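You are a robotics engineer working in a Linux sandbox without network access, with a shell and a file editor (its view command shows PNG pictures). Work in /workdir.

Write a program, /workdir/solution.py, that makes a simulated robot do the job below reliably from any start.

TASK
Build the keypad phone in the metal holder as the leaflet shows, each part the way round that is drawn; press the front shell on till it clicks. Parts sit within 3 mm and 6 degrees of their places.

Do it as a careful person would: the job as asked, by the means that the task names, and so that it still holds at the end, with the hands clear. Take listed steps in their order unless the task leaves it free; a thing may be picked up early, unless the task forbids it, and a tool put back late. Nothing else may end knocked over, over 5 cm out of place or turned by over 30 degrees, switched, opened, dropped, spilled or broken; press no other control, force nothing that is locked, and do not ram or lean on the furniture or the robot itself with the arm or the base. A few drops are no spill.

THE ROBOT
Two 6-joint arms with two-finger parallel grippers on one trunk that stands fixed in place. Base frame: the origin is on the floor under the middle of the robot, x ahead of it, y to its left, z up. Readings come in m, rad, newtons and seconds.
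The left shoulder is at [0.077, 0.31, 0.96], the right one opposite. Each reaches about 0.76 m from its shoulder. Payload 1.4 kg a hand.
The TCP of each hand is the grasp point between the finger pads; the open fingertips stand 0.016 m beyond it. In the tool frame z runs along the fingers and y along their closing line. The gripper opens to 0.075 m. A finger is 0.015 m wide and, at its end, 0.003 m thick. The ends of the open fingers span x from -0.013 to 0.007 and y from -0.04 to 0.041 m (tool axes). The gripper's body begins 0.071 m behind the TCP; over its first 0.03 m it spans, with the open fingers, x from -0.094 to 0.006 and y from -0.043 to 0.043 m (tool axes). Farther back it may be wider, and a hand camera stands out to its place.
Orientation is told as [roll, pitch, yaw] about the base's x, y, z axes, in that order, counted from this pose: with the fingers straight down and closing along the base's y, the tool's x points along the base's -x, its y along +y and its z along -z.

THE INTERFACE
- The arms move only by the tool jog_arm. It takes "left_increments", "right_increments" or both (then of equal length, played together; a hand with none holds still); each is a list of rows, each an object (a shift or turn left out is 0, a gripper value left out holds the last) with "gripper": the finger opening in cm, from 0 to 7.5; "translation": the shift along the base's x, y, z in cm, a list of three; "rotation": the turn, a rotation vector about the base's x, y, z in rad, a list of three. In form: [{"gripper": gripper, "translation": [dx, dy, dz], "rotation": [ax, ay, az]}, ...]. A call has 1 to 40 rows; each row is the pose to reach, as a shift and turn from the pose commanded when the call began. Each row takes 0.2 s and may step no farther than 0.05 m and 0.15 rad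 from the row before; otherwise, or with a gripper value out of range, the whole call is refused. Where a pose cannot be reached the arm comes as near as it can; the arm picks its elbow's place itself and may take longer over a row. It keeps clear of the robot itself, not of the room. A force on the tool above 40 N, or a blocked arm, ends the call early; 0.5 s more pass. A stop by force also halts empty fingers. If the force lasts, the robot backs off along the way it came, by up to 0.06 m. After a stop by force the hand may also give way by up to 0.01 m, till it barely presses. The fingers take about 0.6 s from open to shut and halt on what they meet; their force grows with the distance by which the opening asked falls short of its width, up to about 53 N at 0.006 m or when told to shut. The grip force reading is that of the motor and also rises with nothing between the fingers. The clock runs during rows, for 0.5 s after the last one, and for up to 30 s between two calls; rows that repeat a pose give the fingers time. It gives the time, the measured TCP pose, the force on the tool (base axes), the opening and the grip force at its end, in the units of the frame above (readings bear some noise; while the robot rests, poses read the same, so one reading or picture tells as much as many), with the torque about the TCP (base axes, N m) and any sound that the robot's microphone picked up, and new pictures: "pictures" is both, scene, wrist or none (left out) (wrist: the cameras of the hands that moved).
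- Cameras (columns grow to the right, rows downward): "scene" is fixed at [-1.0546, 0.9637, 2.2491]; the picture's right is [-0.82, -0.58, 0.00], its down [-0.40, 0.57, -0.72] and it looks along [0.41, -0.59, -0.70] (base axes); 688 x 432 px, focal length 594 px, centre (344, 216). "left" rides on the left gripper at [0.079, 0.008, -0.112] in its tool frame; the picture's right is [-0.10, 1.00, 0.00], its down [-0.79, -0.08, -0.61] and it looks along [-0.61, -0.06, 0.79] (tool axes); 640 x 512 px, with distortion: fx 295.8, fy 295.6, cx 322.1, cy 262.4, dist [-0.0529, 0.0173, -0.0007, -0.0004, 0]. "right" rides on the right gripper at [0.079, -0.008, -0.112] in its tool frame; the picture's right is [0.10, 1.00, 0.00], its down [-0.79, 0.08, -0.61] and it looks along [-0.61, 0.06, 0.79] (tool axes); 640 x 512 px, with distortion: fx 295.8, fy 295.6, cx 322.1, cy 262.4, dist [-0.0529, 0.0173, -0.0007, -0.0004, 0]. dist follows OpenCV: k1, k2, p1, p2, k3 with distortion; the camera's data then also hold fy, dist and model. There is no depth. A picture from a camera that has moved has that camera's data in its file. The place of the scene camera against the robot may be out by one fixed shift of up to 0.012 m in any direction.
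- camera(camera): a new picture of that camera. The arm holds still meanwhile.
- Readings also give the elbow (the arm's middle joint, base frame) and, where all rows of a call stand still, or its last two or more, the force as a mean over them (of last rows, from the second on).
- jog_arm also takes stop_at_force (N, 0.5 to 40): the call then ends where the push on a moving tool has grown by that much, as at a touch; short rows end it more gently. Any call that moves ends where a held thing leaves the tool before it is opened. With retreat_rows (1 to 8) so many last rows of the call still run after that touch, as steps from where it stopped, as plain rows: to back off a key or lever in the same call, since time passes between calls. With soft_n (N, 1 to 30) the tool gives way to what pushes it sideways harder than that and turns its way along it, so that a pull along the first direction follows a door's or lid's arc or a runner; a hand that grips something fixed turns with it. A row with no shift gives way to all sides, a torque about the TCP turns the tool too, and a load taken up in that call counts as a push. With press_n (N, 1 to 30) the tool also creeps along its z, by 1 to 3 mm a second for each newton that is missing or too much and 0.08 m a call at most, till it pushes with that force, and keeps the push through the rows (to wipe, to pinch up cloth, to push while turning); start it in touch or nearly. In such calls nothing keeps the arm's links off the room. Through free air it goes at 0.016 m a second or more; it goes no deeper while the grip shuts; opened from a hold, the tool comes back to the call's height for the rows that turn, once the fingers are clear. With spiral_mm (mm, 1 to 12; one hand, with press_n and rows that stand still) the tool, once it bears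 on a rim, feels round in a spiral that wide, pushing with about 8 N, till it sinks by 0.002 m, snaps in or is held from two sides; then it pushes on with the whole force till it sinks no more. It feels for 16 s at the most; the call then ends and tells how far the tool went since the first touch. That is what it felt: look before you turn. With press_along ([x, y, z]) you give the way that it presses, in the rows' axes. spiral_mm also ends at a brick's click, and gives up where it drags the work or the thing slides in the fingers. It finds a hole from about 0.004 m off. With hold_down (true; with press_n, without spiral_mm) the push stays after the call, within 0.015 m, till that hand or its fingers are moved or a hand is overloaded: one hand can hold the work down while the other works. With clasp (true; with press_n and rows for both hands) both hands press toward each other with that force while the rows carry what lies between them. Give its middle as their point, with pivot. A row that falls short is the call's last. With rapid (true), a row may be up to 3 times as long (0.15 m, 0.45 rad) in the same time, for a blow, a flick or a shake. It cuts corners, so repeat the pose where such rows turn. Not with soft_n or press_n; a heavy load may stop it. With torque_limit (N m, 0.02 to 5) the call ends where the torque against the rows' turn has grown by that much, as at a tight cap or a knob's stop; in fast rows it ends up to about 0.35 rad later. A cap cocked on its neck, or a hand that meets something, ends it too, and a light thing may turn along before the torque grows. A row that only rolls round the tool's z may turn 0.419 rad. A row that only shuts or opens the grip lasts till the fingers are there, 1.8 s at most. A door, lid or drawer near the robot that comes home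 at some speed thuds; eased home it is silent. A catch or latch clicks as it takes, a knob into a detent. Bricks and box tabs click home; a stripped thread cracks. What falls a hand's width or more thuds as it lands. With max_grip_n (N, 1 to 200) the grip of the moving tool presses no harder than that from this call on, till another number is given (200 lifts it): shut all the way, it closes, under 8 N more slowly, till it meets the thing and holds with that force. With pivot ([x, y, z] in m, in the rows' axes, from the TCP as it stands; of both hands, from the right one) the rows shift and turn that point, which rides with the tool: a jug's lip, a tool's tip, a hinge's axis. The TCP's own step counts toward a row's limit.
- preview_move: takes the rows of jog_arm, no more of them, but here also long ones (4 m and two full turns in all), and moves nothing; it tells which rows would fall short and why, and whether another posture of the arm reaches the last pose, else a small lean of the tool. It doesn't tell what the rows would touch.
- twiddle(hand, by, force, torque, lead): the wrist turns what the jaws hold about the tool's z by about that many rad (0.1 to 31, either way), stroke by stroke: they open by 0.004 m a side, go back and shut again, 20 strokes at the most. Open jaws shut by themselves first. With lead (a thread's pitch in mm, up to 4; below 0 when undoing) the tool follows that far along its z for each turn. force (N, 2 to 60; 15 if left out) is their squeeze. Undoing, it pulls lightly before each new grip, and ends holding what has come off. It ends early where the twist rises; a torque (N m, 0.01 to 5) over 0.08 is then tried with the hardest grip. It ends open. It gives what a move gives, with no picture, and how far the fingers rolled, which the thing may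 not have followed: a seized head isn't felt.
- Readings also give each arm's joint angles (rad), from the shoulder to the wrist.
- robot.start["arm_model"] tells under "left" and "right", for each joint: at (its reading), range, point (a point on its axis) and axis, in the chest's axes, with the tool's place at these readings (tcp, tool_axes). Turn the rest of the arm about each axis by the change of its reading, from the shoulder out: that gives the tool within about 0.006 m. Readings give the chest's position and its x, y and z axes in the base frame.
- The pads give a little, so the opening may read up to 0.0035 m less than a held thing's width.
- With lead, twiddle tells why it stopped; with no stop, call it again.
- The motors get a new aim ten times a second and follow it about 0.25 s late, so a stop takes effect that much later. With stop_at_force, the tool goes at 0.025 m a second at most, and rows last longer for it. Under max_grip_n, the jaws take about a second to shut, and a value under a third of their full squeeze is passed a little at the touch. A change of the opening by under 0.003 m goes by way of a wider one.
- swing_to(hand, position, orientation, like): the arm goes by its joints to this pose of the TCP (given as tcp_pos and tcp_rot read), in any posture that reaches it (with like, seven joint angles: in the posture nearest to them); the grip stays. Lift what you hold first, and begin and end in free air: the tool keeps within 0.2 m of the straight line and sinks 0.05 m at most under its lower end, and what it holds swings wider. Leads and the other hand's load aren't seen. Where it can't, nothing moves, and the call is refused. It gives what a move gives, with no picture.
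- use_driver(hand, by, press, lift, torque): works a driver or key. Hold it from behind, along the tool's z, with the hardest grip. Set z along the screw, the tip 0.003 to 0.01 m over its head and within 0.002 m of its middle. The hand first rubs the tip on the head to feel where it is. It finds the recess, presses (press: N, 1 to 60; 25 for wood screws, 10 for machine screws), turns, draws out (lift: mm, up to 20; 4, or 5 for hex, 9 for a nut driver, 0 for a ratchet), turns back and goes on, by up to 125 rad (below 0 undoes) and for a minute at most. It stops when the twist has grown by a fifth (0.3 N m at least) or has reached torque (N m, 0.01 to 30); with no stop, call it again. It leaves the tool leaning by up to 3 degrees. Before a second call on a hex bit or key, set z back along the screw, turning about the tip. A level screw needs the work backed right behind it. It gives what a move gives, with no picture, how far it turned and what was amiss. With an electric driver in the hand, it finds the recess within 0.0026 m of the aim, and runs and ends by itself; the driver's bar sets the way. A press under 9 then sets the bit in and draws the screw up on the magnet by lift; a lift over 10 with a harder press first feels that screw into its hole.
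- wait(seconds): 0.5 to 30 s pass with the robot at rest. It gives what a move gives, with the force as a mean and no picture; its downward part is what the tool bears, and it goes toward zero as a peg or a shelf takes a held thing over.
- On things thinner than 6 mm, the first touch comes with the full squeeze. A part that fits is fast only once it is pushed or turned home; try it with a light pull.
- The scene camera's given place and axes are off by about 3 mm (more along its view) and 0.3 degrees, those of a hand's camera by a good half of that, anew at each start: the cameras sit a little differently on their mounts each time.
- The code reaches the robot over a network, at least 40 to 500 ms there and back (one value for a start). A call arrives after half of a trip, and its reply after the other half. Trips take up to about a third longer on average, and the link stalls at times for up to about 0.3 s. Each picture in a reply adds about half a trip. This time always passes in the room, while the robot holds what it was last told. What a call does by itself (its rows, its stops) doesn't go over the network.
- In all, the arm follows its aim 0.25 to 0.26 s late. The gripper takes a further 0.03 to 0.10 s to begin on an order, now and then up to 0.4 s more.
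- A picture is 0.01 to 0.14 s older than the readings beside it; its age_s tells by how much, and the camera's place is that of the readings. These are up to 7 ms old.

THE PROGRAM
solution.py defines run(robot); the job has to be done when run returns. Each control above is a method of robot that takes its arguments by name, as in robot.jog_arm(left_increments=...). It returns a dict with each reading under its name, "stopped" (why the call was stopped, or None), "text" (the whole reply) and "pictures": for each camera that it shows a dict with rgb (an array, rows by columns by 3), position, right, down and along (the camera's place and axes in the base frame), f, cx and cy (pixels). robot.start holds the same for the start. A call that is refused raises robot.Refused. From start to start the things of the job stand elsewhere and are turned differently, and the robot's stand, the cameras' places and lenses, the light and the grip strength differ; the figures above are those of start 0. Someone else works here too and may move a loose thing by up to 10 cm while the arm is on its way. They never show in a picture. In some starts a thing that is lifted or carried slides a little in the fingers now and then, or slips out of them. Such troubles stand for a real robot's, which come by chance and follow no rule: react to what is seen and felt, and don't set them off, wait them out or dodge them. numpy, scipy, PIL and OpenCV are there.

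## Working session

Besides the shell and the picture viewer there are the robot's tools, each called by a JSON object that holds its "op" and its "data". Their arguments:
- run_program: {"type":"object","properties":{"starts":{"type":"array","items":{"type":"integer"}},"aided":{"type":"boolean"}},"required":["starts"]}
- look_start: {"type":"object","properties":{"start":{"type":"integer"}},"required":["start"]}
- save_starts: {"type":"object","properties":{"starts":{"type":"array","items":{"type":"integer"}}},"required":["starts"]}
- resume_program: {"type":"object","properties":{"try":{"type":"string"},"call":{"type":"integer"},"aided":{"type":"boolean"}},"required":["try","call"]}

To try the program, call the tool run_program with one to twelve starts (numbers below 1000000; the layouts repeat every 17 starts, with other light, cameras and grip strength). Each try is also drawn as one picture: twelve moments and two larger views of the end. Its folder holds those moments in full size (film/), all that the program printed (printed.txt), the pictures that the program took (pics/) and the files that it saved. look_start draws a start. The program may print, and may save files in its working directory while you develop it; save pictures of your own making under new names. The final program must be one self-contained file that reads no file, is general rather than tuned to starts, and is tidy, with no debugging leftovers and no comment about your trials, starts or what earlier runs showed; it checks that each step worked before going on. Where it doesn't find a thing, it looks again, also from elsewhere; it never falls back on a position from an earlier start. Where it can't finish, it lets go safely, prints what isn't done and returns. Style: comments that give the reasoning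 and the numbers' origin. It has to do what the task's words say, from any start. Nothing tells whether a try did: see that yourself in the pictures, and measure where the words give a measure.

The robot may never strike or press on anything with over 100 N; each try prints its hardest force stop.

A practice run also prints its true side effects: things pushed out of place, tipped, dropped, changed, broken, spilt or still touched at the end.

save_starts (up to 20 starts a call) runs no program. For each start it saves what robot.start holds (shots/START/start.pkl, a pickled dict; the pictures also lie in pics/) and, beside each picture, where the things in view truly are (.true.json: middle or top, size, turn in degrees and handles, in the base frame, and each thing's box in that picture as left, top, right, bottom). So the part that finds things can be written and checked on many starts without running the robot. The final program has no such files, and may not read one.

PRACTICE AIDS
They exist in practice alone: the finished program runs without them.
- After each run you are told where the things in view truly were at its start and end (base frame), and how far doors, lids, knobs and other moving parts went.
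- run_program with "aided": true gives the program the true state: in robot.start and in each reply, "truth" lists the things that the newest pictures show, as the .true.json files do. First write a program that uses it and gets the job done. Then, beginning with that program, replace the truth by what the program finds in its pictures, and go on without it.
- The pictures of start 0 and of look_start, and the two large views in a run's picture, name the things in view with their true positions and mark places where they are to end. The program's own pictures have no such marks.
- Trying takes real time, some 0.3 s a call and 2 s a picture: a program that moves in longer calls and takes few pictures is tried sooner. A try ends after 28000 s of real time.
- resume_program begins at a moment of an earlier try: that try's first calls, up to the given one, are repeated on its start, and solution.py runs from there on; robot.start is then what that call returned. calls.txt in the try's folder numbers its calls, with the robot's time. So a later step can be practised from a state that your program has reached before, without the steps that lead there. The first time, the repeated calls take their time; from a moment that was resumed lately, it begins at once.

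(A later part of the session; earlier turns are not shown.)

```bash
cd /workdir && cat src/d_arm.py src/e_world.py
```

```text
# --------------------------------------------------------------------------
# One Kalman filter for all poses and for the arms' errors.
# --------------------------------------------------------------------------

class Estimate:
    """A pose or a list of numbers, and its slot in the filter."""

    def __init__(self, value, slot):
        self.value, self.slot = value, slot

    def nudge(self, change):
        self.value = self.value @ motion(change) if self.value.ndim == 2 else self.value + change


class Filter:
    def __init__(self):
        self.covariance = np.zeros((0, 0))
        self.estimates = []

    def add(self, value, covariance):
        size = len(self.covariance)
        estimate = Estimate(value, slice(size, size + len(covariance)))
        self.covariance = np.pad(self.covariance, (0, len(covariance)))
        self.loosen(estimate, covariance)
        self.estimates.append(estimate)
        return estimate

    def rows(self, estimate, block=np.eye(6)):
        rows = np.zeros((len(block), len(self.covariance)))
        rows[:, estimate.slot] = block
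        return rows

    def doubt(self, rows):
        return rows @ self.covariance @ rows.T

    def loosen(self, estimate, covariance):
        self.covariance[estimate.slot, estimate.slot] += covariance

    def recast(self, estimate, value, rows):
        """Gives the estimate a new value whose error follows from the old errors by rows."""
        estimate.value = value
        self.covariance[estimate.slot] = rows @ self.covariance
        self.covariance[:, estimate.slot] = self.covariance @ rows.T

    def reset(self, estimate, value, covariance):
        self.recast(estimate, value, 0 * self.rows(estimate))
        self.loosen(estimate, covariance)

    def update(self, predict, measured, weights, pull):
        """Takes in normal equations for a twist from a measured pose.

        predict() gives that pose as the estimates have it, and its rows.
        """
        total = np.zeros(len(self.covariance))
        for _ in range(3):
            pose, rows = predict()
            gain = self.covariance @ rows.T @ inv(np.eye(6) + weights @ self.doubt(rows))
            change = gain @ (pull + weights @ (twist(inv(pose) @ measured) + rows @ total)) - total
            total += change
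            for estimate in self.estimates:
                estimate.nudge(change[estimate.slot])
        self.covariance -= gain @ weights @ rows @ self.covariance
        self.covariance = (self.covariance + self.covariance.T) / 2


# --------------------------------------------------------------------------
# The arms.
# --------------------------------------------------------------------------

FINGERS_DOWN = np.diag([-1.0, 1.0, -1.0, 1.0])
TRANSIT = 812.0          # TCP height at which a held part clears all things by 15 mm
# Friction holds a joint until its command is this far off (rad, from moving each
# joint to and fro). It lands to some 0.6 mm only if it always comes from the same
# side, so every move ends with a glide down, in which each joint first backs off
# by twice its dead band and its backlash.
DEAD_BAND = np.array([0.0025, 0.009, 0.002, 0.005, 0.004, 0.0035])
BACK_OFF = np.array([0.014, 0.026, 0.010, 0.015, 0.014, 0.012])
GLIDE = 15.0             # as commanded; the dead bands take about half of it
EASING = (1, 0.72, 0.5, 0.32, 0.19, 0.1, 0.04, 0.01, 0)
# The readings are off by joint offsets, by bending under the arm's weight and by
# offsets of the shoulder and of the tool, which has most of the 2 to 6 degrees.
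ARM_ERRORS = np.diag([0.012] * 9 + [4] * 3 + [0.006] * 3 + [5] * 3 + [0.05] * 3) ** 2
# What the smooth error model leaves unexplained: a part that changes over some
# 60 mm of way, and the backlash, which is new after every move.
WARP = spread(0.8, 0.8, 0.2, 0.2)
WOBBLE = spread(0.4, 0.35, 0.07, 0.07)


class Stopped(Failure):
    """A move was not made, or ended early."""


class Chain:
    """Kinematics from the robot's own arm model."""

    def __init__(self, start, side):
        model, moving = start['arm_model'][side], [0, 1, 3, 4, 5, 6]
        chest = np.array(start['chest position'])
        self.mirror = 1 if side == 'right' else -1
        self.at, self.limits, self.axes = (np.array(model[key])[moving] for key in ('at', 'range', 'axis'))
        self.axes /= norm(self.axes, axis=1, keepdims=True)
        self.points = 1000 * (np.array(model['point'])[moving] + chest)
        self.tool = flat(*1000 * (model['tcp'] + chest))
        self.tool[:3, :3] = Rotation.from_matrix(np.transpose(model['tool_axes'])).as_matrix()
        self.wrist = mapped(inv(self.tool), self.points[3])
        self.span = norm(np.diff(self.points[1:4], axis=0), axis=1).sum()

    def forward(self, joints):
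        """The tool's pose, and its twist for a turn of each joint."""
        pose, points, axes = np.eye(4), [], []
        for point, axis, angle in zip(self.points, self.axes, joints - self.at):
            points.append(mapped(pose, point))
            axes.append(pose[:3, :3] @ axis)
            turn = motion(np.r_[0, 0, 0, axis * angle])
            turn[:3, 3] = point - turn[:3, :3] @ point
            pose = pose @ turn
        pose = pose @ self.tool
        shifts = np.cross(axes, pose[:3, 3] - np.array(points))
        return pose, np.hstack([shifts @ pose[:3, :3], np.array(axes) @ pose[:3, :3]]).T

    def heading(self, pose):
        """Bearing of the arm, and the hand's yaw counted on from it without a jump."""
        outward = mapped(pose, self.wrist) - self.points[0]
        bearing = math.atan2(outward[1], outward[0])
        return bearing, bearing + math.remainder(math.atan2(-pose[0, 1], pose[1, 1]) - bearing, math.tau)

    def inverse(self, pose):
        """Joint angles for a pose with the fingers downward; None if it is out of reach."""
        bearing, yaw = self.heading(pose)
        if abs(yaw - bearing) > 2.3 or norm(mapped(pose, self.wrist) - self.points[1]) > self.span + 45:
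            return None
        joints = np.array([self.mirror * bearing, 0.6, 1.4, 0.9, 1.57, self.mirror * (bearing - yaw)])
        for _ in range(16):
            reached, rates = self.forward(joints)
            error = twist(inv(reached) @ pose)
            if np.abs(error).max() < 1e-4:
                return joints
            step = np.linalg.solve(rates.T @ rates + 1e-7 * np.eye(6), rates.T @ error)
            joints += step * min(1, 0.5 / np.abs(step).max())
            if joints[2] < 0.03:
                break
        return None

    def slack(self, joints):
        """How far the nearest joint is from its limit."""
        if joints is None:
            return -1.0
        return min((joints - self.limits[:, 0]).min(), (self.limits[:, 1] - joints).min())


class Arm:
    def __init__(self, robot, side, kalman):
        self.robot, self.side, self.kalman = robot, side, kalman
        self.chain = Chain(robot.start, side)
        self.reading = self.read(robot.start)
        self.opening = 1000 * robot.start[side + '_grip_width']
        self.command = self.reading
        self.sag = np.zeros(6)       # command less reading in the middle of the dead bands
        self.landings = 0
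        self.reply = robot.start
        self.clicked = False         # whether a catch was heard during a move
        self.errors = kalman.add(np.zeros(len(ARM_ERRORS)), ARM_ERRORS)
        self.warp, self.wobble = kalman.add(np.zeros(6), WARP), kalman.add(np.zeros(6), WOBBLE)
        data = robot.start['pictures'][side]
        camera = flat(*1000 * np.array(data['position']))
        camera[:3, :3] = Rotation.from_matrix(np.c_[data['right'], data['down'], data['along']]).as_matrix()
        self.mount = kalman.add(inv(self.reading) @ camera, spread(2, 2, 0.2, 0.2))     # as the maker tells
        self.effects = self.error_effects(self.reading)

    def read(self, reply):
        pose = flat(*1000 * np.array(reply[self.side + '_tcp_pos']))
        pose[:3, :3] = Rotation.from_euler('xyz', reply[self.side + '_tcp_rot']).as_matrix()
        return pose @ FINGERS_DOWN

    def joints(self, pose):
        joints = self.chain.inverse(pose)
        if joints is None:
            raise Stopped(f'the {self.side} arm cannot reach')
        return joints

    def error_effects(self, pose):
        """Twist of the tool for each of the arm's errors."""
        rates = self.chain.forward(self.joints(pose))[1]
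        levers = (pose[:3, :3] @ rates[:3, 1:4])[2] / 400     # weight's lever about the pitch joints
        shoulder = adjoint(inv(pose) @ flat(*self.chain.points[0]))
        return np.hstack([rates, rates[:, 1:4] * levers, shoulder, np.eye(6)])

    def tool(self):
        """Where the tool truly is, and the filter's rows for that."""
        rows = self.kalman.rows
        pose = self.reading @ motion(self.effects @ self.errors.value + self.warp.value + self.wobble.value)
        return pose, rows(self.errors, self.effects) + rows(self.warp) + rows(self.wobble)

    def camera(self):
        pose, rows = self.tool()
        return pose @ self.mount.value, adjoint(inv(self.mount.value)) @ rows + self.kalman.rows(self.mount)

    def memory(self, pose):
        """The share of the warp that stays on the way to a reading."""
        way = twist(inv(self.reading) @ pose)
        return math.exp(-((norm(way[:3]) + 100 * norm(way[3:]) + 5) / 60) ** 2)

    def reading_for(self, goal):
        """What will be read when the tool truly is at the goal."""
        pose = goal @ inv(motion(self.effects @ self.errors.value))
        error = self.error_effects(pose) @ self.errors.value + self.memory(pose) * self.warp.value
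        return goal @ inv(motion(error))

    def row(self, pose):
        return {'translation': ((pose - self.command)[:3, 3] / 10).tolist(),
                'rotation': twist(pose @ inv(self.command))[3:].tolist()}

    def is_clear(self, goal):
        """Asks the robot whether the hand keeps clear of its body at and above a goal."""
        reading = self.reading_for(goal)
        path = self.line(self.command, raised(reading, 55), coarse=4)
        path.append(flat(-6, 0, -6) @ reading)       # commands lie that far from readings
        reply = self.robot.preview_move(**{self.side + '_increments': list(map(self.row, path))})
        return 'every row is in reach' in reply['text']

    def follow(self, path, opening=None, look=False, wobble=2.0, **options):
        """Sends a list of commanded poses, one a row. Wobble is a multiple of a landing's."""
        while path:
            # A call has 40 rows at most, and its rotation vectors must not flip at pi.
            rows = list(itertools.takewhile(lambda row: norm(row['rotation']) < 2.5, map(self.row, path[:40])))
            if opening is not None:
                rows = [dict(row, gripper=float(np.clip(opening / 10, 0, 7.5))) for row in rows]
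            end, path = path[len(rows) - 1], path[len(rows):]
            if look and not path:
                options['pictures'] = 'wrist'
            self.reply = self.robot.jog_arm(**{self.side + '_increments': rows}, **options)
            self.clicked |= 'snap' in self.reply['text'] or 'click' in self.reply['text']
            reading = self.read(self.reply)
            keep = self.memory(reading)
            self.kalman.recast(self.warp, keep * self.warp.value, keep * self.kalman.rows(self.warp))
            self.kalman.loosen(self.warp, (1 - keep ** 2) * WARP)
            if wobble:
                self.kalman.reset(self.wobble, np.zeros(6), wobble ** 2 * WOBBLE)
            self.reading, self.effects = reading, self.error_effects(reading)
            self.opening = 1000 * self.reply[self.side + '_grip_width']
            self.command = end
            if self.reply['stopped'] or 'out of reach' in self.reply['text']:
                self.command, self.landings = self.biased(reading, np.zeros(6)), 0
                raise Stopped(self.reply['stopped'] or f'the {self.side} arm fell short')

    def biased(self, reading, sides):
        """The command that leaves the arm at a reading, its joints coming from these sides."""
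        return self.chain.forward(self.joints(reading) + self.sag + sides * DEAD_BAND)[0]

    def sinking(self, pose):
        """Joint turns for each mm straight down."""
        rates = self.chain.forward(self.joints(pose))[1]
        return np.linalg.solve(rates, np.r_[-pose[2, :3], 0, 0, 0])

    def line(self, start, end, stride=26.0, coarse=1):
        """Rows from pose to pose that start and end softly and keep a held part level."""
        swing = self.chain.heading(end)[1] - self.chain.heading(start)[1]
        rest = twist(inv(start) @ flat(yaw=-swing) @ end)[3:]
        way = end[:3, 3] - start[:3, 3]
        # The fastest row is 1.5 times the mean, and must stay under 50 mm and 0.15 rad.
        count = math.ceil(max(norm(way) / stride, (abs(swing) + norm(rest)) / 0.09, 1) / coarse)
        path = []
        for k in np.arange(1, count + 1) / count:
            share = k * k * (3 - 2 * k)
            pose = flat(yaw=share * swing) @ start @ motion(np.r_[0, 0, 0, share * rest])
            pose[:3, 3] = start[:3, 3] + share * way
            path.append(pose)
        return path

    def rise(self, height):
        """Rows straight up. The first takes up the dead bands, or the tool would swerve."""
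        sinking = self.sinking(self.reading)
        start = self.biased(self.reading, -np.sign(sinking) * (np.abs(sinking) > 1e-4))
        first = min(height, 12.0)
        path = [start] + self.line(start, raised(start, first), 4)
        return path + (self.line(path[-1], raised(start, height)) if height > first else [])

    def go(self, goal, opening=None, look=True):
        """Brings the tool truly to the goal: by the transit height if it is far."""
        reading = self.reading_for(goal)
        sinking = self.sinking(reading)
        # The joints that going down does not move get fixed sides.
        sides = np.where(np.abs(sinking) > 1e-4, np.sign(sinking), [1, 1, 1, 1, -1, 1])
        joints = self.joints(reading) + self.sag + sides * DEAD_BAND
        aside = sides * np.maximum(0, BACK_OFF - GLIDE * np.abs(sinking))     # is made up early
        glide = [self.chain.forward(joints - share * GLIDE * sinking - share ** 2 * aside)[0] for share in EASING]
        way = reading - self.reading
        far = norm(way[:2, 3]) > 20 or norm(way[:3, :3]) > 0.35
        lift = TRANSIT - self.reading[2, 3] if far else min(way[2, 3] + GLIDE / 2, 25)
        path = self.rise(lift) if lift > 1 else [self.command]
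        if far:
            path += self.line(path[-1], raised(glide[0], max(0, TRANSIT - GLIDE / 2 - reading[2, 3])))
        self.follow(path + self.line(path[-1], glide[0]) + glide, opening, look, wobble=1)
        # How far the command was ahead tells the sag: a mean over the last few landings hereabouts.
        self.landings = min(3, 1 + self.landings * math.exp(-norm(way[:, 3]) / 40 - 3 * norm(way[:3, :3])))
< truncated lines 296-306 >
...ft):
        """Shifts the command while circling it, which frees a part that sticks on a chamfer."""
        self.follow([flat(*shift * min(1, k / 6)) @ flat(yaw=k) @ flat(2.5 * math.sin(math.pi * k / 16))
                     @ flat(yaw=-k) @ self.command for k in range(1, 17)], look=True)

    def grip(self, opening, **options):
        """Works the fingers.

        Their shaking lets the arm creep toward its command, so that is first
        taken half way back. All the way, and a stretched arm would jump up.
        """
        rest = self.command @ motion(0.55 * twist(inv(self.command) @ self.biased(self.reading, np.zeros(6))))
        self.follow(self.line(self.command, rest, 3), wobble=0)
        self.follow([rest] * 2, opening, wobble=0, **options)
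# --------------------------------------------------------------------------
# What is where.
# --------------------------------------------------------------------------

class Thing:
    def __init__(self, name, shape, height=STAND, lying=(6, 2)):
        self.name, self.shape = name, shape
        self.height = height         # where its underside is expected,
        self.lying = lying           # and how sure that and its levelness are (mm, degrees)
        self.estimate = None         # its pose in the room, or in the hand that holds it
        self.known = False
        self.hand = None
        self.fit = None              # the fit that confirmed it in the last picture


class World:
    def __init__(self, robot, things):
        self.kalman = Filter()
        self.arms = [Arm(robot, side, self.kalman) for side in ('left', 'right')]
        self.things = things
        for thing in things:
            thing.estimate = self.kalman.add(np.eye(4), np.eye(6))
        self.arm = self.picture = None       # the newest picture, and whose it is

    def locate(self, thing):
        pose, rows = thing.estimate.value, self.kalman.rows(thing.estimate)
        if thing.hand is None:
            return pose, rows
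        tool, tool_rows = thing.hand.tool()
        return tool @ pose, rows + adjoint(inv(pose)) @ tool_rows

    def pose(self, thing):
        return self.locate(thing)[0]

    def relative(self, base, thing):
        """A thing's pose and rows in the axes of a (pose, rows) pair."""
        pose, rows = self.locate(thing)
        pose = inv(base[0]) @ pose
        return pose, rows - adjoint(inv(pose)) @ base[1]

    def hand_over(self, thing, hand):
        """From now on the thing moves with this hand; with None, it stays where it is."""
        self.kalman.recast(thing.estimate, *(self.relative(hand.tool(), thing) if hand else self.locate(thing)))
        thing.hand = hand

    def turn(self, thing, yaw):
        """Counts a thing's axes as turned, where it looks the same so."""
        self.kalman.recast(thing.estimate, thing.estimate.value @ flat(yaw=yaw),
                           adjoint(flat(yaw=-yaw)) @ self.kalman.rows(thing.estimate))

    def centre(self, part, grip):
        """Closing fingers push a part into their middle and turn it flat against them."""
        into_part = adjoint(inv(part.estimate.value))
        self.kalman.loosen(part.estimate, into_part @ np.diag([0.5, 3, 0.4, 0.05, 0.015, 0.1]) ** 2 @ into_part.T)
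        squeeze = into_part @ np.diag([50, 0.15, 50, 0.015, 1, 0.008]) ** 2 @ into_part.T
        self.kalman.update(lambda: (part.estimate.value, self.kalman.rows(part.estimate)),
                           inv(grip), inv(squeeze), np.zeros(6))

    def pin(self, thing, base, place, play):
        """Takes in that a thing is at a place on a base, within a play (a covariance)."""
        self.kalman.update(lambda: self.relative(self.locate(base), thing), place, inv(play), np.zeros(6))

    def neighbours(self, pose, distance, but):
        return [thing for thing in self.things if thing.known and thing is not but and
                norm((self.pose(thing) - pose)[:2, 3]) < distance + norm(thing.shape.size[:2]) / 2]

    def visibility(self, thing, pose, alone=False):
        """A function that tells which of the thing's edge points the newest picture shows."""
        camera, shape = self.arm.camera()[0], thing.shape
        screens = [(gripper_solids(self.arm.opening), self.arm.mount.value, 1.5)]
        for other in () if alone else self.neighbours(camera @ pose, norm(shape.size[:2]) / 2 + 50, thing):
            screens.append((other.shape.solids, inv(self.pose(other)) @ camera, 0.4))

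        def visible(pose):
            points = mapped(pose, shape.points)
            shown = shape.facing(inv(pose)[:3, 3]) & self.picture.covers(points)
            points *= 1 - 2 / norm(points, axis=1, keepdims=True)    # clear of what it lies on
            for solids, frame, margin in screens:
                shown[shown] = ~hidden(solids, frame[:3, 3], mapped(frame, points[shown]), margin)
            return np.flatnonzero(shown)
        return visible

    def fit_floor(self, shape, pose):
        """The errors of a fit that no number of edge points averages away."""
        distance, size = norm(pose[:3, 3]), norm(shape.size[:2])
        blur = 0.25 * distance / self.picture.focal[0]
        ray = pose[:3, 3] @ pose[:3, :3] / distance
        floor = np.diag([blur] * 3 + [2.5 * blur / size] * 3) ** 2
        # A small thing's size in the picture errs alike every time, so it tells little of its distance.
        floor[:3, :3] += np.outer(ray, ray) * ((1.5 + (45 / size) ** 2) * blur * distance / size) ** 2
        return floor

    def take_in(self, fit, shape, predict):
        soften = inv(np.eye(6) + fit.weights @ self.fit_floor(shape, fit.pose))
        self.kalman.update(predict, fit.pose, soften @ fit.weights, soften @ fit.pull)

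    def fit_known(self, thing, leeway=0):
        """A known thing's fit where it is expected, or None."""
        expected, rows = self.relative(self.arm.camera(), thing)
        if norm(expected[:3, 3]) > 330 + thing.shape.size[1]:
            return None
        doubt = self.kalman.doubt(rows) + leeway
        held = thing.hand is not None        # then it lies in the fingers' shadow
        fit = self.picture.fit(thing.shape, expected, doubt + self.fit_floor(thing.shape, expected),
                               self.visibility(thing, expected), lenient=held)
        if not fit or len(fit.found) < 10 or fit.cost > 25:
            return None
        if fit.share < (0.35 if held else 0.45 if len(fit.found) > 80 else 0.58):
            return None
        # Sought more than some 9 mm around, a few edges may fit anything.
        return fit if np.trace(doubt[:2, :2]) < 2 * 3 ** 2 or self.plausible(thing, fit) else None

    def track(self, thing, leeway=0, least=0):
        """Confirms a known thing; with leeway (a covariance), also if it has moved that much."""
        fit = self.fit_known(thing, leeway)
        if not fit or fit.share < least:
            return False
        self.kalman.loosen(thing.estimate, leeway)
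        self.take_in(fit, thing.shape, lambda: self.relative(self.arm.camera(), thing))
        thing.fit = fit
        return True

    def retrace(self, thing, leeways):
        """Confirms a thing with that leeway which gives the best fit."""
        fits = [(fit.merit, k) for k, leeway in enumerate(leeways) if (fit := self.fit_known(thing, leeway))]
        return bool(fits) and self.track(thing, leeways[max(fits)[1]])

    def agree(self, fits, a, b):
        """Whether two things' fits lie to each other as their estimates do."""
        pose, rows = self.relative(self.locate(a), b)
        doubt = self.kalman.doubt(rows)
        for thing, carry in ((a, adjoint(inv(pose))), (b, np.eye(6))):
            blur = inv(fits[thing].weights + inv(spread(30, 30, 10, 10))) + self.fit_floor(thing.shape, fits[thing].pose)
            doubt = doubt + carry @ blur @ carry.T
        error = twist(inv(fits[a].pose @ pose) @ fits[b].pose)
        return error @ inv(doubt) @ error < 30

    def track_all(self):
        """Gives how many of the large things in view are confirmed, less how many are not."""
        things = [thing for thing in self.things if thing.known and thing.hand in (None, self.arm)]
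        fits = {thing: fit for thing in things if (fit := self.fit_known(thing))}
        # The first fit pins the camera down for the others. A thing that was moved
        # would mislead, so it is the clearest of those that most others agree with.
        ranks = {a: (sum(self.agree(fits, a, b) for b in fits), fits[a].merit) for a in fits}
        balance = 0
        for thing in sorted(things, key=lambda thing: ranks.get(thing, (0, 0)), reverse=True):
            pose = self.relative(self.arm.camera(), thing)[0]
            if self.track(thing):
                balance += not thing.shape.is_small
            elif norm(pose[:3, 3]) < 300 and len(self.visibility(thing, pose)(pose)) > 80:
                balance -= not thing.shape.is_small
        return balance

    def look(self, arm):
        """Takes in the picture that came with the arm's last move."""
        self.arm, self.picture = arm, Picture(arm.reply['pictures'][arm.side])
        for thing in self.things:
            thing.fit = None
        if self.track_all() < -1:        # then it is the arm that is misjudged
            print('RECAL', arm.robot.n)  #D
            for thing in self.things:
                thing.fit = None
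            self.kalman.loosen(arm.errors, ARM_ERRORS / 2)
            self.track_all()

    def calibrate(self):
        """The open fingers in the picture tell how the camera sits on the hand."""
        mount, shape = self.arm.mount, fingers_shape(self.arm.opening)

        def predict():
            return inv(mount.value), -adjoint(mount.value) @ self.kalman.rows(mount)
        expected, rows = predict()
        doubt = self.kalman.doubt(rows) + self.fit_floor(shape, expected)
        fit = self.picture.fit(shape, expected, doubt, lambda pose: np.arange(len(shape.points)))
        if fit and fit.share > 0.7:
            self.take_in(fit, shape, predict)
            return True
        return False

    def plausible(self, thing, fit):
        """Whether a fit is good enough to take for the thing, found anew."""
        shape = thing.shape
        facing = shape.facing(inv(fit.pose)[:3, 3])
        facing, found = (np.bincount(shape.group[which], minlength=len(shape.groups)) for which in (facing, fit.found))
        needed = np.minimum(10, 0.3 * facing)

        def colours(points):
            return sample(self.picture.log, self.picture.project(mapped(fit.pose, points)))

        def colour(points):
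            return np.median(colours(points), 0)

        if thing.name == 'holder':       # with its strip covered, a bare other end tells the way round
            turned = fit.pose @ flat(yaw=math.pi)
            in_view = (shape.group[self.visibility(thing, turned)(turned)] == 1).mean() > 0.1
            if in_view and np.abs(np.diff(colours(np.array([(x, 73, 0) for x in range(-22, 23, 4)])))).max() < 0.3:
                needed[1:] = 0, 16
        if (min(fit.shares.values()) < 0.4 or (found < needed).any()
                or len(fit.shown) < min(90, 0.55 * facing.sum()) or fit.cost > 20):
            return False
        if shape.is_small:
            # Any clutter gives so short an outline some edges: the mark and the colour must fit too.
            marks = fit.shown[shape.group[fit.shown] == 1]
            around, within = (colour(shape.points[marks] + out * shape.outward[marks]) for out in (1, -1.4))
            if thing.name == 'motor' and np.diff(within - around).min() < 0.08:
                return False             # its mark is blue, unlike the holder's screws
            return fit.share + fit.shares.get('mark', 0) > 1.45 and norm(np.diff(around) + shape.tint) < 0.3
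        if thing.name == 'keypad':       # the mended phone has the same keys in a green shell
            if colour(np.array([(x, y, 4) for x in (-22.5, 22.5) for y in range(-20, 21, 5)])) @ CUES['green'] > 0.2:
                return False
        # The edges of parts that lie in a row can pass for half of a mat's end.
        return fit.share > 0.68 and fit.shares.get('ends', 1) > 0.6

    def seek(self, thing, within=lambda pose: True):
        """Searches the whole of the newest picture for a thing."""
        camera, camera_rows = self.arm.camera()
        shape, picture = thing.shape, self.picture
        blocked = np.zeros(picture.rgb.shape[:2], np.float32)
        for side in (-1, 1):
            finger = np.r_[FINGER_POINTS, [(x, y, -60) for x in (9, -60) for y in (0, 26)]]
            finger = (finger + [0, self.arm.opening / 2, 0]) * [1, side, 1]
            pixels = picture.project(mapped(inv(self.arm.mount.value), finger))
            cv2.fillConvexPoly(blocked, cv2.convexHull(pixels.astype(np.int32)), 1)
        blocked = cv2.dilate(blocked, np.ones((7, 7)))
        prior = spread(15, *thing.lying, 15)
        best = None
        for pose in filter(within, picture.proposals(shape, camera, thing.height, blocked)):
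            fits = []
            # An outline looks the same either way round, so both ways compete.
            for yaw in (0, math.pi) if shape.turns == 1 else (0,):
                expected = inv(camera) @ pose @ flat(yaw=yaw)
                unsure = self.kalman.doubt(adjoint(inv(expected)) @ camera_rows)
                # The proposal is where the picture shows the thing, whatever its distance.
                ray = expected[:3, 3] @ expected[:3, :3] / norm(expected[:3, 3])
                scope = spread(0.4 + norm(shape.size) / 80, 0.1, thing.lying[1] / 2, 3)
                scope[:3, :3] += np.outer(ray, ray) * (thing.lying[0] ** 2 + unsure[2, 2]) / 2
                scope[3:5, 3:5] += unsure[3:5, 3:5]
                # A small part may lie higher than expected, on what would otherwise hide it.
                visible = self.visibility(thing, expected, alone=shape.is_small)
                fits.append(picture.fit(shape, expected, prior + unsure, visible, scope))
            fit = max(filter(None, fits), key=lambda fit: fit.merit, default=None)
            # Of a part that the picture's border or a finger cuts, a corner would fit several ways round.
            whole = fit and (shape.size[0] > 80 or len(self.visibility(thing, fit.pose, alone=True)(fit.pose))
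                             > 0.85 * shape.facing(inv(fit.pose)[:3, 3]).sum())
            if whole and self.plausible(thing, fit) and (best is None or fit.merit > best.merit):
                best = fit
            if best and best.share > 0.85 and len(best.found) > 90:
                break
        if best is None:
            return False
        found = camera @ best.pose
        self.kalman.reset(thing.estimate, flat(*found[:2, 3], thing.height, yaw_of(found)), prior)
        thing.known, thing.hand, thing.fit = True, None, best
        self.take_in(best, shape, lambda: self.relative(self.arm.camera(), thing))
        return True
```

```bash
cd /workdir && sed -n 255,274p src/g_job.py
```

```text
        else:
            raise Setback(f'the fingers do not get down around the {part.name}')
        self.hold, self.taken_from, self.is_gauged, self.unseen = move, self.lying(part), False, 0
        world.hand_over(part, arm)
        part.lying = 6, 12       # from now on it may end up askew
        self.note('shut', round(arm.opening, 2), grip.width, arm.reply[arm.side + '_finger_force'])  #D
        if not grip.width - 4.5 < arm.opening < grip.width + 2.5:
            self.release(part, 4)
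            raise Setback(f'the fingers did not close on the {part.name}')
        world.centre(part, grip.pose)
        before = part.estimate.value  #D
        under = self.lying_under(part) if part is self.rear and not self.is_peeled else None
        if under:
            self.peel(part, under)
        else:
            arm.follow(arm.rise(22), look=True)
            self.look(arm)
            self.confirm_held(part)
        self.note('lifted', round(arm.opening, 2), twist(inv(grip.pose) @ inv(part.estimate.value)), twist(inv(before) @ part.estimate.value))  #D
```

{"op": "run_program", "data": {"starts": [31,90,92,97]}}

```text
start 31: the program ran to its end; ended at 301 s after 103 calls; force stops 0; side effects: none; picture: runs/037_start31/film.png
truly, at the start (base frame, m): rear shell middle [0.311, -0.122, 0.758], turned -137.0 degrees; small battery middle [0.3, 0.171, 0.755], turned 92.0 degrees; loudspeaker middle [0.38, 0.174, 0.755], turned 2.0 degrees; rear camera middle [0.435, 0.176, 0.755], turned -88.0 degrees; vibration motor middle [0.49, 0.178, 0.755], turned -88.0 degrees; torch module middle [0.453, 0.091, 0.755], turned 2.0 degrees; main board middle [0.296, -0.154, 0.754], turned -88.0 degrees; display module middle [0.28, -0.249, 0.754], turned 92.0 degrees; earpiece middle [0.355, -0.247, 0.754], turned -88.0 degrees; keypad middle [0.435, -0.244, 0.756], turned -88.0 degrees; front shell middle [0.468, -0.18, 0.75], turned 97.0 degrees; parts rest middle [0.378, -0.201, 0.746], turned -88.0 degrees; mended phone middle [0.305, -0.36, 0.748], turned -86.0 degrees; boxed charger middle [0.445, -0.36, 0.749], turned -95.0 degrees; brown mailer left inner wall middle [0.305, -0.481, 0.741], turned to -0.0 degrees (shut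 90.0, open 0.0); brown mailer left wall top middle [0.305, -0.513, 0.741], turned to -0.0 degrees (shut 90.0, open 0.0)
truly, at the end (base frame, m): rear shell middle [0.355, -0.02, 0.756], turned -90.0 degrees; small battery middle [0.331, -0.021, 0.755], turned -90.0 degrees; loudspeaker middle [0.37, -0.02, 0.755], turned 90.0 degrees; rear camera middle [0.435, 0.176, 0.755], turned -88.0 degrees; vibration motor middle [0.49, 0.178, 0.755], turned -88.0 degrees; torch module middle [0.403, -0.02, 0.755], turned 91.0 degrees; main board middle [0.298, -0.152, 0.754], turned -89.0 degrees; display module middle [0.28, -0.249, 0.754], turned 92.0 degrees; earpiece middle [0.355, -0.247, 0.754], turned -88.0 degrees; keypad middle [0.435, -0.244, 0.756], turned -88.0 degrees; front shell middle [0.469, -0.18, 0.75], turned 97.0 degrees; mended phone middle [0.305, -0.36, 0.748], turned -86.0 degrees; brown mailer left inner wall middle [0.305, -0.481, 0.741], turned to -0.0 degrees (shut 90.0, open 0.0); brown mailer left wall top middle [0.305, -0.513, 0.741], turned to -0.0 degrees (shut 90.0, open 0.0); brown mailer left outer wall middle [0.305, -0.545, 0.741], turned to -0.0 degrees (shut 90.0, open 0.0); brown mailer left front ear middle [0.226, -0.555, 0.741], turned to -0.0 degrees (shut 90.0, open 0.0)
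truly, parts that move: brown mailer left inner wall turns from 90 (shut) to 0 (open) degrees: -0 at the start, -0 to -0 on the way, -0 at the end; brown mailer left wall top turns from 90 (shut) to 0 (open) degrees: -0 at the start, -0 to -0 on the way, -0 at the end; brown mailer left outer wall turns from 90 (shut) to 0 (open) degrees: -0 at the start, -0 to -0 on the way, -0 at the end; brown mailer left back ear turns from 90 (shut) to 0 (open) degrees: 0 at the start, 0 to 0 on the way, 0 at the end; brown mailer left lid wing turns from 90 (shut) to 0 (open) degrees: 0 at the start, 0 to 0 on the way, 0 at the end; brown mailer left front ear turns from 90 (shut) to 0 (open) degrees: -0 at the start, -0 to -0 on the way, -0 at the end
Trying again: the left arm cannot reach.
Trying again: the left arm cannot reach.
Trying again: the left arm cannot reach.
Trying again: the left arm cannot reach.
Trying again: the left arm cannot reach.
Trying again: the left arm cannot reach.
Trying again: the left arm cannot reach.
Giving up: too many setbacks. Not done: fitting the loudspeaker, fitting the motor, fitting the rear camera, fitting the main board, fitting the earpiece, fitting the display, fitting the keypad, fitting the front shell, pressing the front shell on.
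real seconds 446

start 90: the program ran to its end; ended at 1155 s after 425 calls; force stops 0; side effects: none; picture: runs/037_start90/film.png
truly, at the start (base frame, m): rear shell middle [0.395, 0.026, 0.759], turned -18.0 degrees; small battery middle [0.344, 0.168, 0.755], turned 93.0 degrees; loudspeaker middle [0.424, 0.172, 0.755], turned 3.0 degrees; rear camera middle [0.479, 0.175, 0.755], turned -87.0 degrees; vibration motor middle [0.534, 0.178, 0.755], turned -87.0 degrees; torch module middle [0.499, 0.091, 0.755], turned 3.0 degrees; main board middle [0.389, -0.163, 0.754], turned -88.0 degrees; display module middle [0.371, -0.259, 0.754], turned 92.0 degrees; earpiece middle [0.446, -0.257, 0.754], turned -88.0 degrees; keypad middle [0.526, -0.255, 0.756], turned -88.0 degrees; front shell middle [0.519, -0.149, 0.75], turned 97.0 degrees; brown mailer left front ear middle [0.326, -0.555, 0.741], turned to -0.0 degrees (shut 90.0, open 0.0); brown mailer left outer wall middle [0.405, -0.545, 0.741], turned to -0.0 degrees (shut 90.0, open 0.0); brown mailer left wall top middle [0.405, -0.513, 0.741], turned to -0.0 degrees (shut 90.0, open 0.0); brown mailer left inner wall middle [0.405, -0.481, 0.741], turned to -0.0 degrees (shut 90.0, open 0.0); brown mailer front wall middle [0.325, -0.665, 0.741], turned to 0.0 degrees (shut 90.0, open 0.0)
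truly, at the end (base frame, m): rear shell middle [0.455, -0.02, 0.756], turned -90.0 degrees; main board middle [0.456, -0.019, 0.761], turned -90.0 degrees; display module middle [0.476, -0.019, 0.762], turned -90.0 degrees; keypad middle [0.427, -0.019, 0.764], turned -90.0 degrees; front shell middle [0.455, -0.02, 0.761], turned -90.0 degrees; mended phone middle [0.405, -0.36, 0.748], turned -86.0 degrees; brown mailer left front ear middle [0.326, -0.555, 0.741], turned to -0.0 degrees (shut 90.0, open 0.0); brown mailer left inner wall middle [0.405, -0.481, 0.741], turned to -0.0 degrees (shut 90.0, open 0.0); brown mailer left wall top middle [0.405, -0.513, 0.741], turned to -0.0 degrees (shut 90.0, open 0.0); brown mailer left outer wall middle [0.405, -0.545, 0.741], turned to -0.0 degrees (shut 90.0, open 0.0); brown mailer left back ear middle [0.484, -0.555, 0.741], turned to 0.0 degrees (shut 90.0, open 0.0); brown mailer front wall middle [0.325, -0.665, 0.741], turned to 0.0 degrees (shut 90.0, open 0.0); brown mailer middle [0.405, -0.665, 0.741], turned -90.0 degrees; boxed charger middle [0.545, -0.36, 0.749], turned -95.0 degrees; parts rest middle [0.47, -0.211, 0.746], turned -88.0 degrees; brown mailer back wall middle [0.486, -0.665, 0.741], turned to -0.0 degrees (shut 90.0, open 0.0)
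truly, parts that move: brown mailer left front ear turns from 90 (shut) to 0 (open) degrees: -0 at the start, -0 to -0 on the way, -0 at the end; brown mailer left outer wall turns from 90 (shut) to 0 (open) degrees: -0 at the start, -0 to -0 on the way, -0 at the end; brown mailer left wall top turns from 90 (shut) to 0 (open) degrees: -0 at the start, -0 to -0 on the way, -0 at the end; brown mailer left inner wall turns from 90 (shut) to 0 (open) degrees: -0 at the start, -0 to -0 on the way, -0 at the end; brown mailer front wall turns from 90 (shut) to 0 (open) degrees: 0 at the start, 0 to 0 on the way, 0 at the end; brown mailer left back ear turns from 90 (shut) to 0 (open) degrees: 0 at the start, 0 to 0 on the way, 0 at the end; brown mailer back wall turns from 90 (shut) to 0 (open) degrees: -0 at the start, -0 to -0 on the way, -0 at the end
Trying again: the torch has slid in the fingers.
Trying again: stopped in row 4 (right hand): the held thing left the tool; the commanded pose is now the measured one.
Trying again: the keypad is not where it was.
Trying again: the keypad is not down in its seat.
The phone is built, and its front shell has clicked on.
real seconds 1612

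start 92: the program ran to its end; ended at 1205 s after 395 calls; force stops 0; side effects: none; picture: runs/037_start92/film.png
truly, at the start (base frame, m): rear shell middle [0.413, 0.231, 0.758], turned 103.0 degrees; small battery middle [0.344, 0.324, 0.755], turned 94.0 degrees; loudspeaker middle [0.424, 0.329, 0.755], turned 4.0 degrees; rear camera middle [0.479, 0.333, 0.755], turned -86.0 degrees; vibration motor middle [0.534, 0.337, 0.755], turned -86.0 degrees; torch module middle [0.5, 0.25, 0.755], turned 4.0 degrees; main board middle [0.409, 0.019, 0.754], turned -101.0 degrees; display module middle [0.371, -0.07, 0.754], turned 79.0 degrees; earpiece middle [0.445, -0.085, 0.754], turned -101.0 degrees; keypad middle [0.524, -0.1, 0.756], turned -101.0 degrees; front shell middle [0.545, 0.008, 0.75], turned 110.0 degrees; brown mailer left front ear middle [0.326, -0.405, 0.741], turned to -0.0 degrees (shut 90.0, open 0.0); parts rest middle [0.437, 0.285, 0.746], turned -86.0 degrees; brown mailer left outer wall middle [0.405, -0.395, 0.741], turned to -0.0 degrees (shut 90.0, open 0.0); brown mailer left wall top middle [0.405, -0.362, 0.741], turned to -0.0 degrees (shut 90.0, open 0.0); brown mailer front wall middle [0.325, -0.515, 0.741], turned to 0.0 degrees (shut 90.0, open 0.0)
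truly, at the end (base frame, m): display module middle [0.475, 0.129, 0.762], turned -90.0 degrees; keypad middle [0.426, 0.129, 0.764], turned -90.0 degrees; front shell middle [0.455, 0.13, 0.761], turned -90.0 degrees; brown mailer left front ear middle [0.326, -0.405, 0.741], turned to -0.0 degrees (shut 90.0, open 0.0); brown mailer front wall middle [0.325, -0.515, 0.741], turned to 0.0 degrees (shut 90.0, open 0.0); brown mailer left outer wall middle [0.405, -0.395, 0.741], turned to -0.0 degrees (shut 90.0, open 0.0); brown mailer left wall top middle [0.405, -0.362, 0.741], turned to -0.0 degrees (shut 90.0, open 0.0); brown mailer middle [0.405, -0.515, 0.741], turned -90.0 degrees; brown mailer left inner wall middle [0.405, -0.331, 0.741], turned to -0.0 degrees (shut 90.0, open 0.0); brown mailer right front ear middle [0.326, -0.625, 0.741], turned to -0.0 degrees (shut 90.0, open 0.0); parts rest middle [0.437, 0.285, 0.746], turned -86.0 degrees; brown mailer left back ear middle [0.484, -0.405, 0.741], turned to 0.0 degrees (shut 90.0, open 0.0); brown mailer back wall middle [0.486, -0.515, 0.741], turned to -0.0 degrees (shut 90.0, open 0.0); brown mailer right outer wall middle [0.405, -0.635, 0.741], turned to -0.0 degrees (shut 90.0, open 0.0); mended phone middle [0.405, -0.21, 0.748], turned -86.0 degrees; brown mailer right wall top middle [0.405, -0.667, 0.741], turned to -0.0 degrees (shut 90.0, open 0.0)
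truly, parts that move: brown mailer left front ear turns from 90 (shut) to 0 (open) degrees: -0 at the start, -0 to -0 on the way, -0 at the end; brown mailer left outer wall turns from 90 (shut) to 0 (open) degrees: -0 at the start, -0 to -0 on the way, -0 at the end; brown mailer left wall top turns from 90 (shut) to 0 (open) degrees: -0 at the start, -0 to -0 on the way, -0 at the end; brown mailer front wall turns from 90 (shut) to 0 (open) degrees: 0 at the start, 0 to 0 on the way, 0 at the end; brown mailer left inner wall turns from 90 (shut) to 0 (open) degrees: -0 at the start, -0 to -0 on the way, -0 at the end; brown mailer right front ear turns from 90 (shut) to 0 (open) degrees: -0 at the start, -0 to -0 on the way, -0 at the end; brown mailer left back ear turns from 90 (shut) to 0 (open) degrees: 0 at the start, 0 to 0 on the way, 0 at the end; brown mailer left lid wing turns from 90 (shut) to 0 (open) degrees: 0 at the start, 0 to 0 on the way, 0 at the end
Trying again: the earpiece sits too deep in the fingers.
Trying again: the front shell is not where it was.
The phone is built, and its front shell has clicked on.
real seconds 1674

start 97: the program ran to its end; ended at 1224 s after 407 calls; force stops 0; side effects: none; picture: runs/037_start97/film.png
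truly, at the start (base frame, m): rear shell middle [0.397, 0.088, 0.76], turned -51.0 degrees; small battery middle [0.315, 0.29, 0.755], turned 90.0 degrees; loudspeaker middle [0.395, 0.29, 0.755], turned 0.0 degrees; rear camera middle [0.45, 0.29, 0.755], turned -90.0 degrees; torch module middle [0.465, 0.205, 0.755], turned 0.0 degrees; main board middle [0.33, -0.035, 0.754], turned -90.0 degrees; display module middle [0.31, -0.13, 0.754], turned 90.0 degrees; earpiece middle [0.385, -0.13, 0.754], turned -90.0 degrees; keypad middle [0.465, -0.13, 0.756], turned -90.0 degrees; front shell middle [0.544, 0.022, 0.749], turned 103.0 degrees; brown mailer left front ear middle [0.276, -0.455, 0.741], turned to -0.0 degrees (shut 90.0, open 0.0); brown mailer left wall top middle [0.355, -0.413, 0.741], turned to -0.0 degrees (shut 90.0, open 0.0); brown mailer left outer wall middle [0.355, -0.445, 0.741], turned to -0.0 degrees (shut 90.0, open 0.0); brown mailer left inner wall middle [0.355, -0.381, 0.741], turned to -0.0 degrees (shut 90.0, open 0.0); brown mailer left back ear middle [0.434, -0.455, 0.741], turned to 0.0 degrees (shut 90.0, open 0.0); brown mailer front wall middle [0.275, -0.565, 0.741], turned to 0.0 degrees (shut 90.0, open 0.0)
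truly, at the end (base frame, m): rear shell middle [0.405, 0.08, 0.756], turned -90.0 degrees; display module middle [0.426, 0.08, 0.762], turned -90.0 degrees; keypad middle [0.377, 0.08, 0.764], turned -90.0 degrees; front shell middle [0.405, 0.08, 0.761], turned -90.0 degrees; brown mailer left front ear middle [0.276, -0.455, 0.741], turned to -0.0 degrees (shut 90.0, open 0.0); brown mailer left outer wall middle [0.355, -0.445, 0.741], turned to -0.0 degrees (shut 90.0, open 0.0); brown mailer left wall top middle [0.355, -0.413, 0.741], turned to -0.0 degrees (shut 90.0, open 0.0); brown mailer left inner wall middle [0.355, -0.381, 0.741], turned to -0.0 degrees (shut 90.0, open 0.0); brown mailer front wall middle [0.275, -0.565, 0.741], turned to 0.0 degrees (shut 90.0, open 0.0); brown mailer middle [0.355, -0.565, 0.741], turned -90.0 degrees; brown mailer left back ear middle [0.434, -0.455, 0.741], turned to 0.0 degrees (shut 90.0, open 0.0); mended phone middle [0.355, -0.26, 0.748], turned -86.0 degrees; brown mailer back wall middle [0.436, -0.565, 0.741], turned to -0.0 degrees (shut 90.0, open 0.0); parts rest middle [0.405, 0.245, 0.746], turned -90.0 degrees; brown mailer left lid wing middle [0.515, -0.464, 0.741], turned to 0.0 degrees (shut 90.0, open 0.0); brown mailer right front ear middle [0.276, -0.675, 0.741], turned to -0.0 degrees (shut 90.0, open 0.0)
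truly, parts that move: brown mailer left front ear turns from 90 (shut) to 0 (open) degrees: -0 at the start, -0 to -0 on the way, -0 at the end; brown mailer left wall top turns from 90 (shut) to 0 (open) degrees: -0 at the start, -0 to -0 on the way, -0 at the end; brown mailer left outer wall turns from 90 (shut) to 0 (open) degrees: -0 at the start, -0 to -0 on the way, -0 at the end; brown mailer left inner wall turns from 90 (shut) to 0 (open) degrees: -0 at the start, -0 to -0 on the way, -0 at the end; brown mailer left back ear turns from 90 (shut) to 0 (open) degrees: 0 at the start, 0 to 0 on the way, 0 at the end; brown mailer front wall turns from 90 (shut) to 0 (open) degrees: 0 at the start, 0 to 0 on the way, 0 at the end; brown mailer left lid wing turns from 90 (shut) to 0 (open) degrees: 0 at the start, 0 to 0 on the way, 0 at the end; brown mailer back wall turns from 90 (shut) to 0 (open) degrees: -0 at the start, -0 to -0 on the way, -0 at the end
Trying again: stopped in row 15 (left hand): the held thing left the tool; the commanded pose is now the measured one.
Trying again: the battery is not where it was.
Trying again: stopped in row 7 (left hand): the held thing left the tool; the commanded pose is now the measured one.
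Trying again: the battery is not where it was.
Trying again: the battery has moved.
The phone is built, and its front shell has clicked on.
real seconds 1712
```

```bash
cd /workdir && tail -32 runs/037_start31/notes.txt | cut -c1-220; grep "SEAT\|PLAN\|Trying\|^CP" runs/037_start31/notes.txt | cut -c1-200
```

```text
[86 251s l] go [-0.16 -0.64 -0.92] | holder:0.72/1 rear s:0.76/1 left m:1.00/4 loudsp:0.87/2 motor:0.89/0 rear c:0.82/2
[86 251s l] stand [-0.14 -0.05 -0.12] | holder:0.72/1 rear s:0.76/1 left m:1.00/4 loudsp:0.87/2 motor:0.89/0 rear c:0.82/2
[87 255s l] go [ 0.13 -0.73 -0.23] | left m:1.00/1 loudsp:0.84/2 motor:0.89/1 rear c:0.97/2
[88 258s l] go [-0.92  1.3   1.27] | left m:1.00/1 loudsp:0.88/2 motor:0.93/1 rear c:1.00/1
[88 258s l] hover [1.32 0.93 8.18] | left m:1.00/1 loudsp:0.88/2 motor:0.93/1 rear c:1.00/1
[89 261s l] go [0.87 0.04 0.33] | left m:1.00/1 loudsp:0.90/1 motor:0.93/1 rear c:0.97/2
[89 261s l] down [0.03 0.97 0.33] | left m:1.00/1 loudsp:0.90/1 motor:0.93/1 rear c:0.97/2
[91 263s l] crept [0.59 0.16 0.47] | left m:1.00/1 loudsp:0.90/1 motor:0.93/1 rear c:0.97/2
[91 263s l] shut 23.4 24.0 12.6 | left m:1.00/1 loudsp:0.90/1 motor:0.93/1 rear c:0.97/2
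[92 265s l] lifted 23.4 [ 0.69 -0.02  0.26  0.   -0.01  0.  ] [ 0.07  0.15 -0.11  0.   -0.    0.  ] | rear s:0.71/4 left m:1.00/1 loudsp:0.93/1 motor:0.93/1 rear c:0.91/1
[93 272s l] go [-0.27  0.9   0.47] | holder:0.99/0 front :0.85/0 rear s:0.83/3 main b:0.91/1 left m:1.00/1 right :1.00/0 batter:1.00/0 keypad:0.66/1 loudsp:0.82/23 torch:0.81/1 rear c:0.93/1
[93 272s l] slid [ 0.08 -0.63 -1.17 -0.02 -0.   -0.01] 0 | holder:0.99/0 front :0.85/0 rear s:0.83/3 main b:0.91/1 left m:1.00/1 right :1.00/0 batter:1.00/0 keypad:0.66/1 loudsp:0.85/1 torch:0.81/1 rear c:0.93/1
[93 272s l] at [ 0.92  0.07 13.95] 0.95 [0.24 1.31 1.6 ] [-0.5, 0.4, 0.2] | holder:0.99/0 front :0.85/0 rear s:0.83/3 main b:0.91/1 left m:1.00/1 right :1.00/0 batter:1.00/0 keypad:0.66/1 loudsp:0.85/1 torch:0.81/1 rear 
[94 276s l] go [-0.61  0.94 -0.14] | holder:0.98/0 front :0.83/0 rear s:0.68/2 main b:0.89/0 left m:0.94/0 right :1.00/0 batter:0.95/2 keypad:0.62/1 loudsp:0.69/1 torch:0.79/0 rear c:0.80/2
[94 276s l] at [0.69 0.41 2.54] 0.91 [0.2  1.15 1.4 ] [-1.1, 2.1, -0.3] | holder:0.98/0 front :0.83/0 rear s:0.68/2 main b:0.89/0 left m:0.94/0 right :1.00/0 batter:0.95/2 keypad:0.62/1 loudsp:0.69/1 torch:0.79/0 rear c:
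[95 278s l] TOUCH [-1.01 -1.16 -1.   -0.85] [0.4, 0.0, 1.9] | holder:0.98/0 front :0.82/0 rear s:0.74/3 main b:0.90/1 left m:1.00/0 right :1.00/0 batter:0.93/1 keypad:0.62/0 loudsp:0.80/2 torch:0.83/0 motor:0.95/1 rear c
[95 278s l] at [0.13 0.54 0.06] 0.65 [0.15 0.21 0.15] [0.4, 0.0, 1.9] | holder:0.98/0 front :0.82/0 rear s:0.74/3 main b:0.90/1 left m:1.00/0 right :1.00/0 batter:0.93/1 keypad:0.62/0 loudsp:0.80/2 torch:0.83/0 motor:0.9
[95 278s l] tips 3.68 2.9 | holder:0.98/0 front :0.82/0 rear s:0.74/3 main b:0.90/1 left m:1.00/0 right :1.00/0 batter:0.93/1 keypad:0.62/0 loudsp:0.80/2 torch:0.83/0 motor:0.95/1 rear c:0.84/1
[96 282s l] go [ 1.02 -1.28  1.13] | holder:0.99/1 front :0.84/0 rear s:0.80/2 main b:0.87/1 left m:0.97/0 right :0.94/0 batter:1.00/2 keypad:0.72/0 loudsp:0.90/1 torch:0.98/0 motor:0.93/1 rear c:0.83/3
[96 282s l] at [-1.55 -1.06 10.66] 1.88 [0.14 0.22 0.24] [0.2, 0.0, 0.5] | holder:0.99/1 front :0.84/0 rear s:0.80/2 main b:0.87/1 left m:0.97/0 right :0.94/0 batter:1.00/2 keypad:0.72/0 loudsp:0.90/1 torch:0.98/0 motor:
[97 286s l] go [ 0.55  0.12 -0.87] | holder:0.99/1 front :0.89/1 rear s:0.74/2 main b:0.87/1 left m:0.92/0 right :1.00/0 batter:0.98/3 keypad:0.71/0 loudsp:0.94/1 torch:0.93/1 motor:1.00/2 rear c:0.64/1
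[97 286s l] at [ 0.05 -0.35  3.63] 0.38 [0.13 0.21 0.24] [0.1, 0.3, 0.0] | holder:0.99/1 front :0.89/1 rear s:0.74/2 main b:0.87/1 left m:0.92/0 right :1.00/0 batter:0.98/3 keypad:0.71/0 loudsp:0.94/1 torch:0.93/1 motor:
[98 288s l] sunk | holder:0.99/1 front :0.89/1 rear s:0.74/2 main b:0.87/1 left m:0.92/0 right :1.00/0 batter:0.98/3 keypad:0.71/0 loudsp:0.94/1 torch:0.93/1 motor:1.00/2 rear c:0.64/1
[98 288s l] at [ 0.14 -0.    0.46] 0.14 [0.13 0.21 0.23] [-1.9, 1.5, 3.9] | holder:0.99/0 front :0.88/1 rear s:0.78/2 main b:0.86/0 left m:0.92/0 right :1.00/0 batter:0.99/2 keypad:0.72/1 loudsp:0.94/0 torch:0.92/1 motor
Trying again: the left arm cannot reach.
Trying again: the left arm cannot reach.
Trying again: the left arm cannot reach.
Trying again: the left arm cannot reach.
Trying again: the left arm cannot reach.
Trying again: the left arm cannot reach.
Trying again: the left arm cannot reach.
Giving up: too many setbacks. Not done: fitting the loudspeaker, fitting the motor, fitting the rear camera, fitting the main board, fitting the earpiece, fitting the display, fitting the keypad, fitting the front shell,
CP rear shell call 17
[19 57s r] PLAN rear shell right lean 10 tip 1.4 width 52.0 gaps (2.5, 4.5) to holder 0 yaw -48 cost 2.1 | holder:0.97/5 front :0.97/2 rear s:0.87/1 main b:0.78/0 left m:1.00/0 right :0.99/0 keypad:0.
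[38 117s r] SEAT rear shell [-0.02 -0.13  0.29] 0.22 [ 0.65  0.46 -0.07  0.12] | holder:0.99/1 front :0.97/0 rear s:0.97/3 left m:1.00/0 batter:1.00/2 loudsp:0.87/1 torch:0.75/2
CP battery call 38
[41 125s r] PLAN battery left lean 0 tip 2.9 width 52.0 gaps (4.5, 4.5) to rear shell 0 yaw 92 cost 3.0 | holder:0.99/1 front :0.97/0 rear s:0.97/3 left m:1.00/0 batter:1.00/2 loudsp:0.87/1 torch:0.75
[58 176s l] SEAT battery [ 0.21 -0.15  0.72] 0.26 [0.79 1.26 0.65 0.18] | holder:0.99/1 front :1.00/0 rear s:0.87/3 main b:0.91/1 left m:1.00/0 right :1.00/0 batter:0.96/2 displa:0.87/0 torch:0.95/1 e
CP torch call 58
[61 176s l] PLAN torch left lean 20 tip 2.9 width 16.2 gaps (4.5, 1.6) to rear shell 180 yaw -89 cost 2.9 | holder:0.99/1 front :1.00/0 rear s:0.87/3 main b:0.91/1 left m:1.00/0 right :1.00/0 batter:0
[82 242s l] SEAT torch [-0.16 -0.23  0.61] 0.32 [0.78 0.3  0.44 0.91] | holder:0.97/2 front :0.92/1 rear s:0.97/7 main b:0.80/1 left m:1.00/0 right :0.93/0 batter:0.96/2 keypad:0.71/1 torch:0.98/1 ear
CP loudspeaker call 82
[85 242s l] PLAN loudspeaker left lean 10 tip 2.9 width 24.0 gaps (4.5, 4.5) to rear shell 180 yaw -89 cost 1.3 | holder:0.97/2 front :0.92/1 rear s:0.97/7 main b:0.80/1 left m:1.00/0 right :0.93/0 ba
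Trying again: the left arm cannot reach.
Trying again: the left arm cannot reach.
Trying again: the left arm cannot reach.
Trying again: the left arm cannot reach.
Trying again: the left arm cannot reach.
Trying again: the left arm cannot reach.
Trying again: the left arm cannot reach.
```

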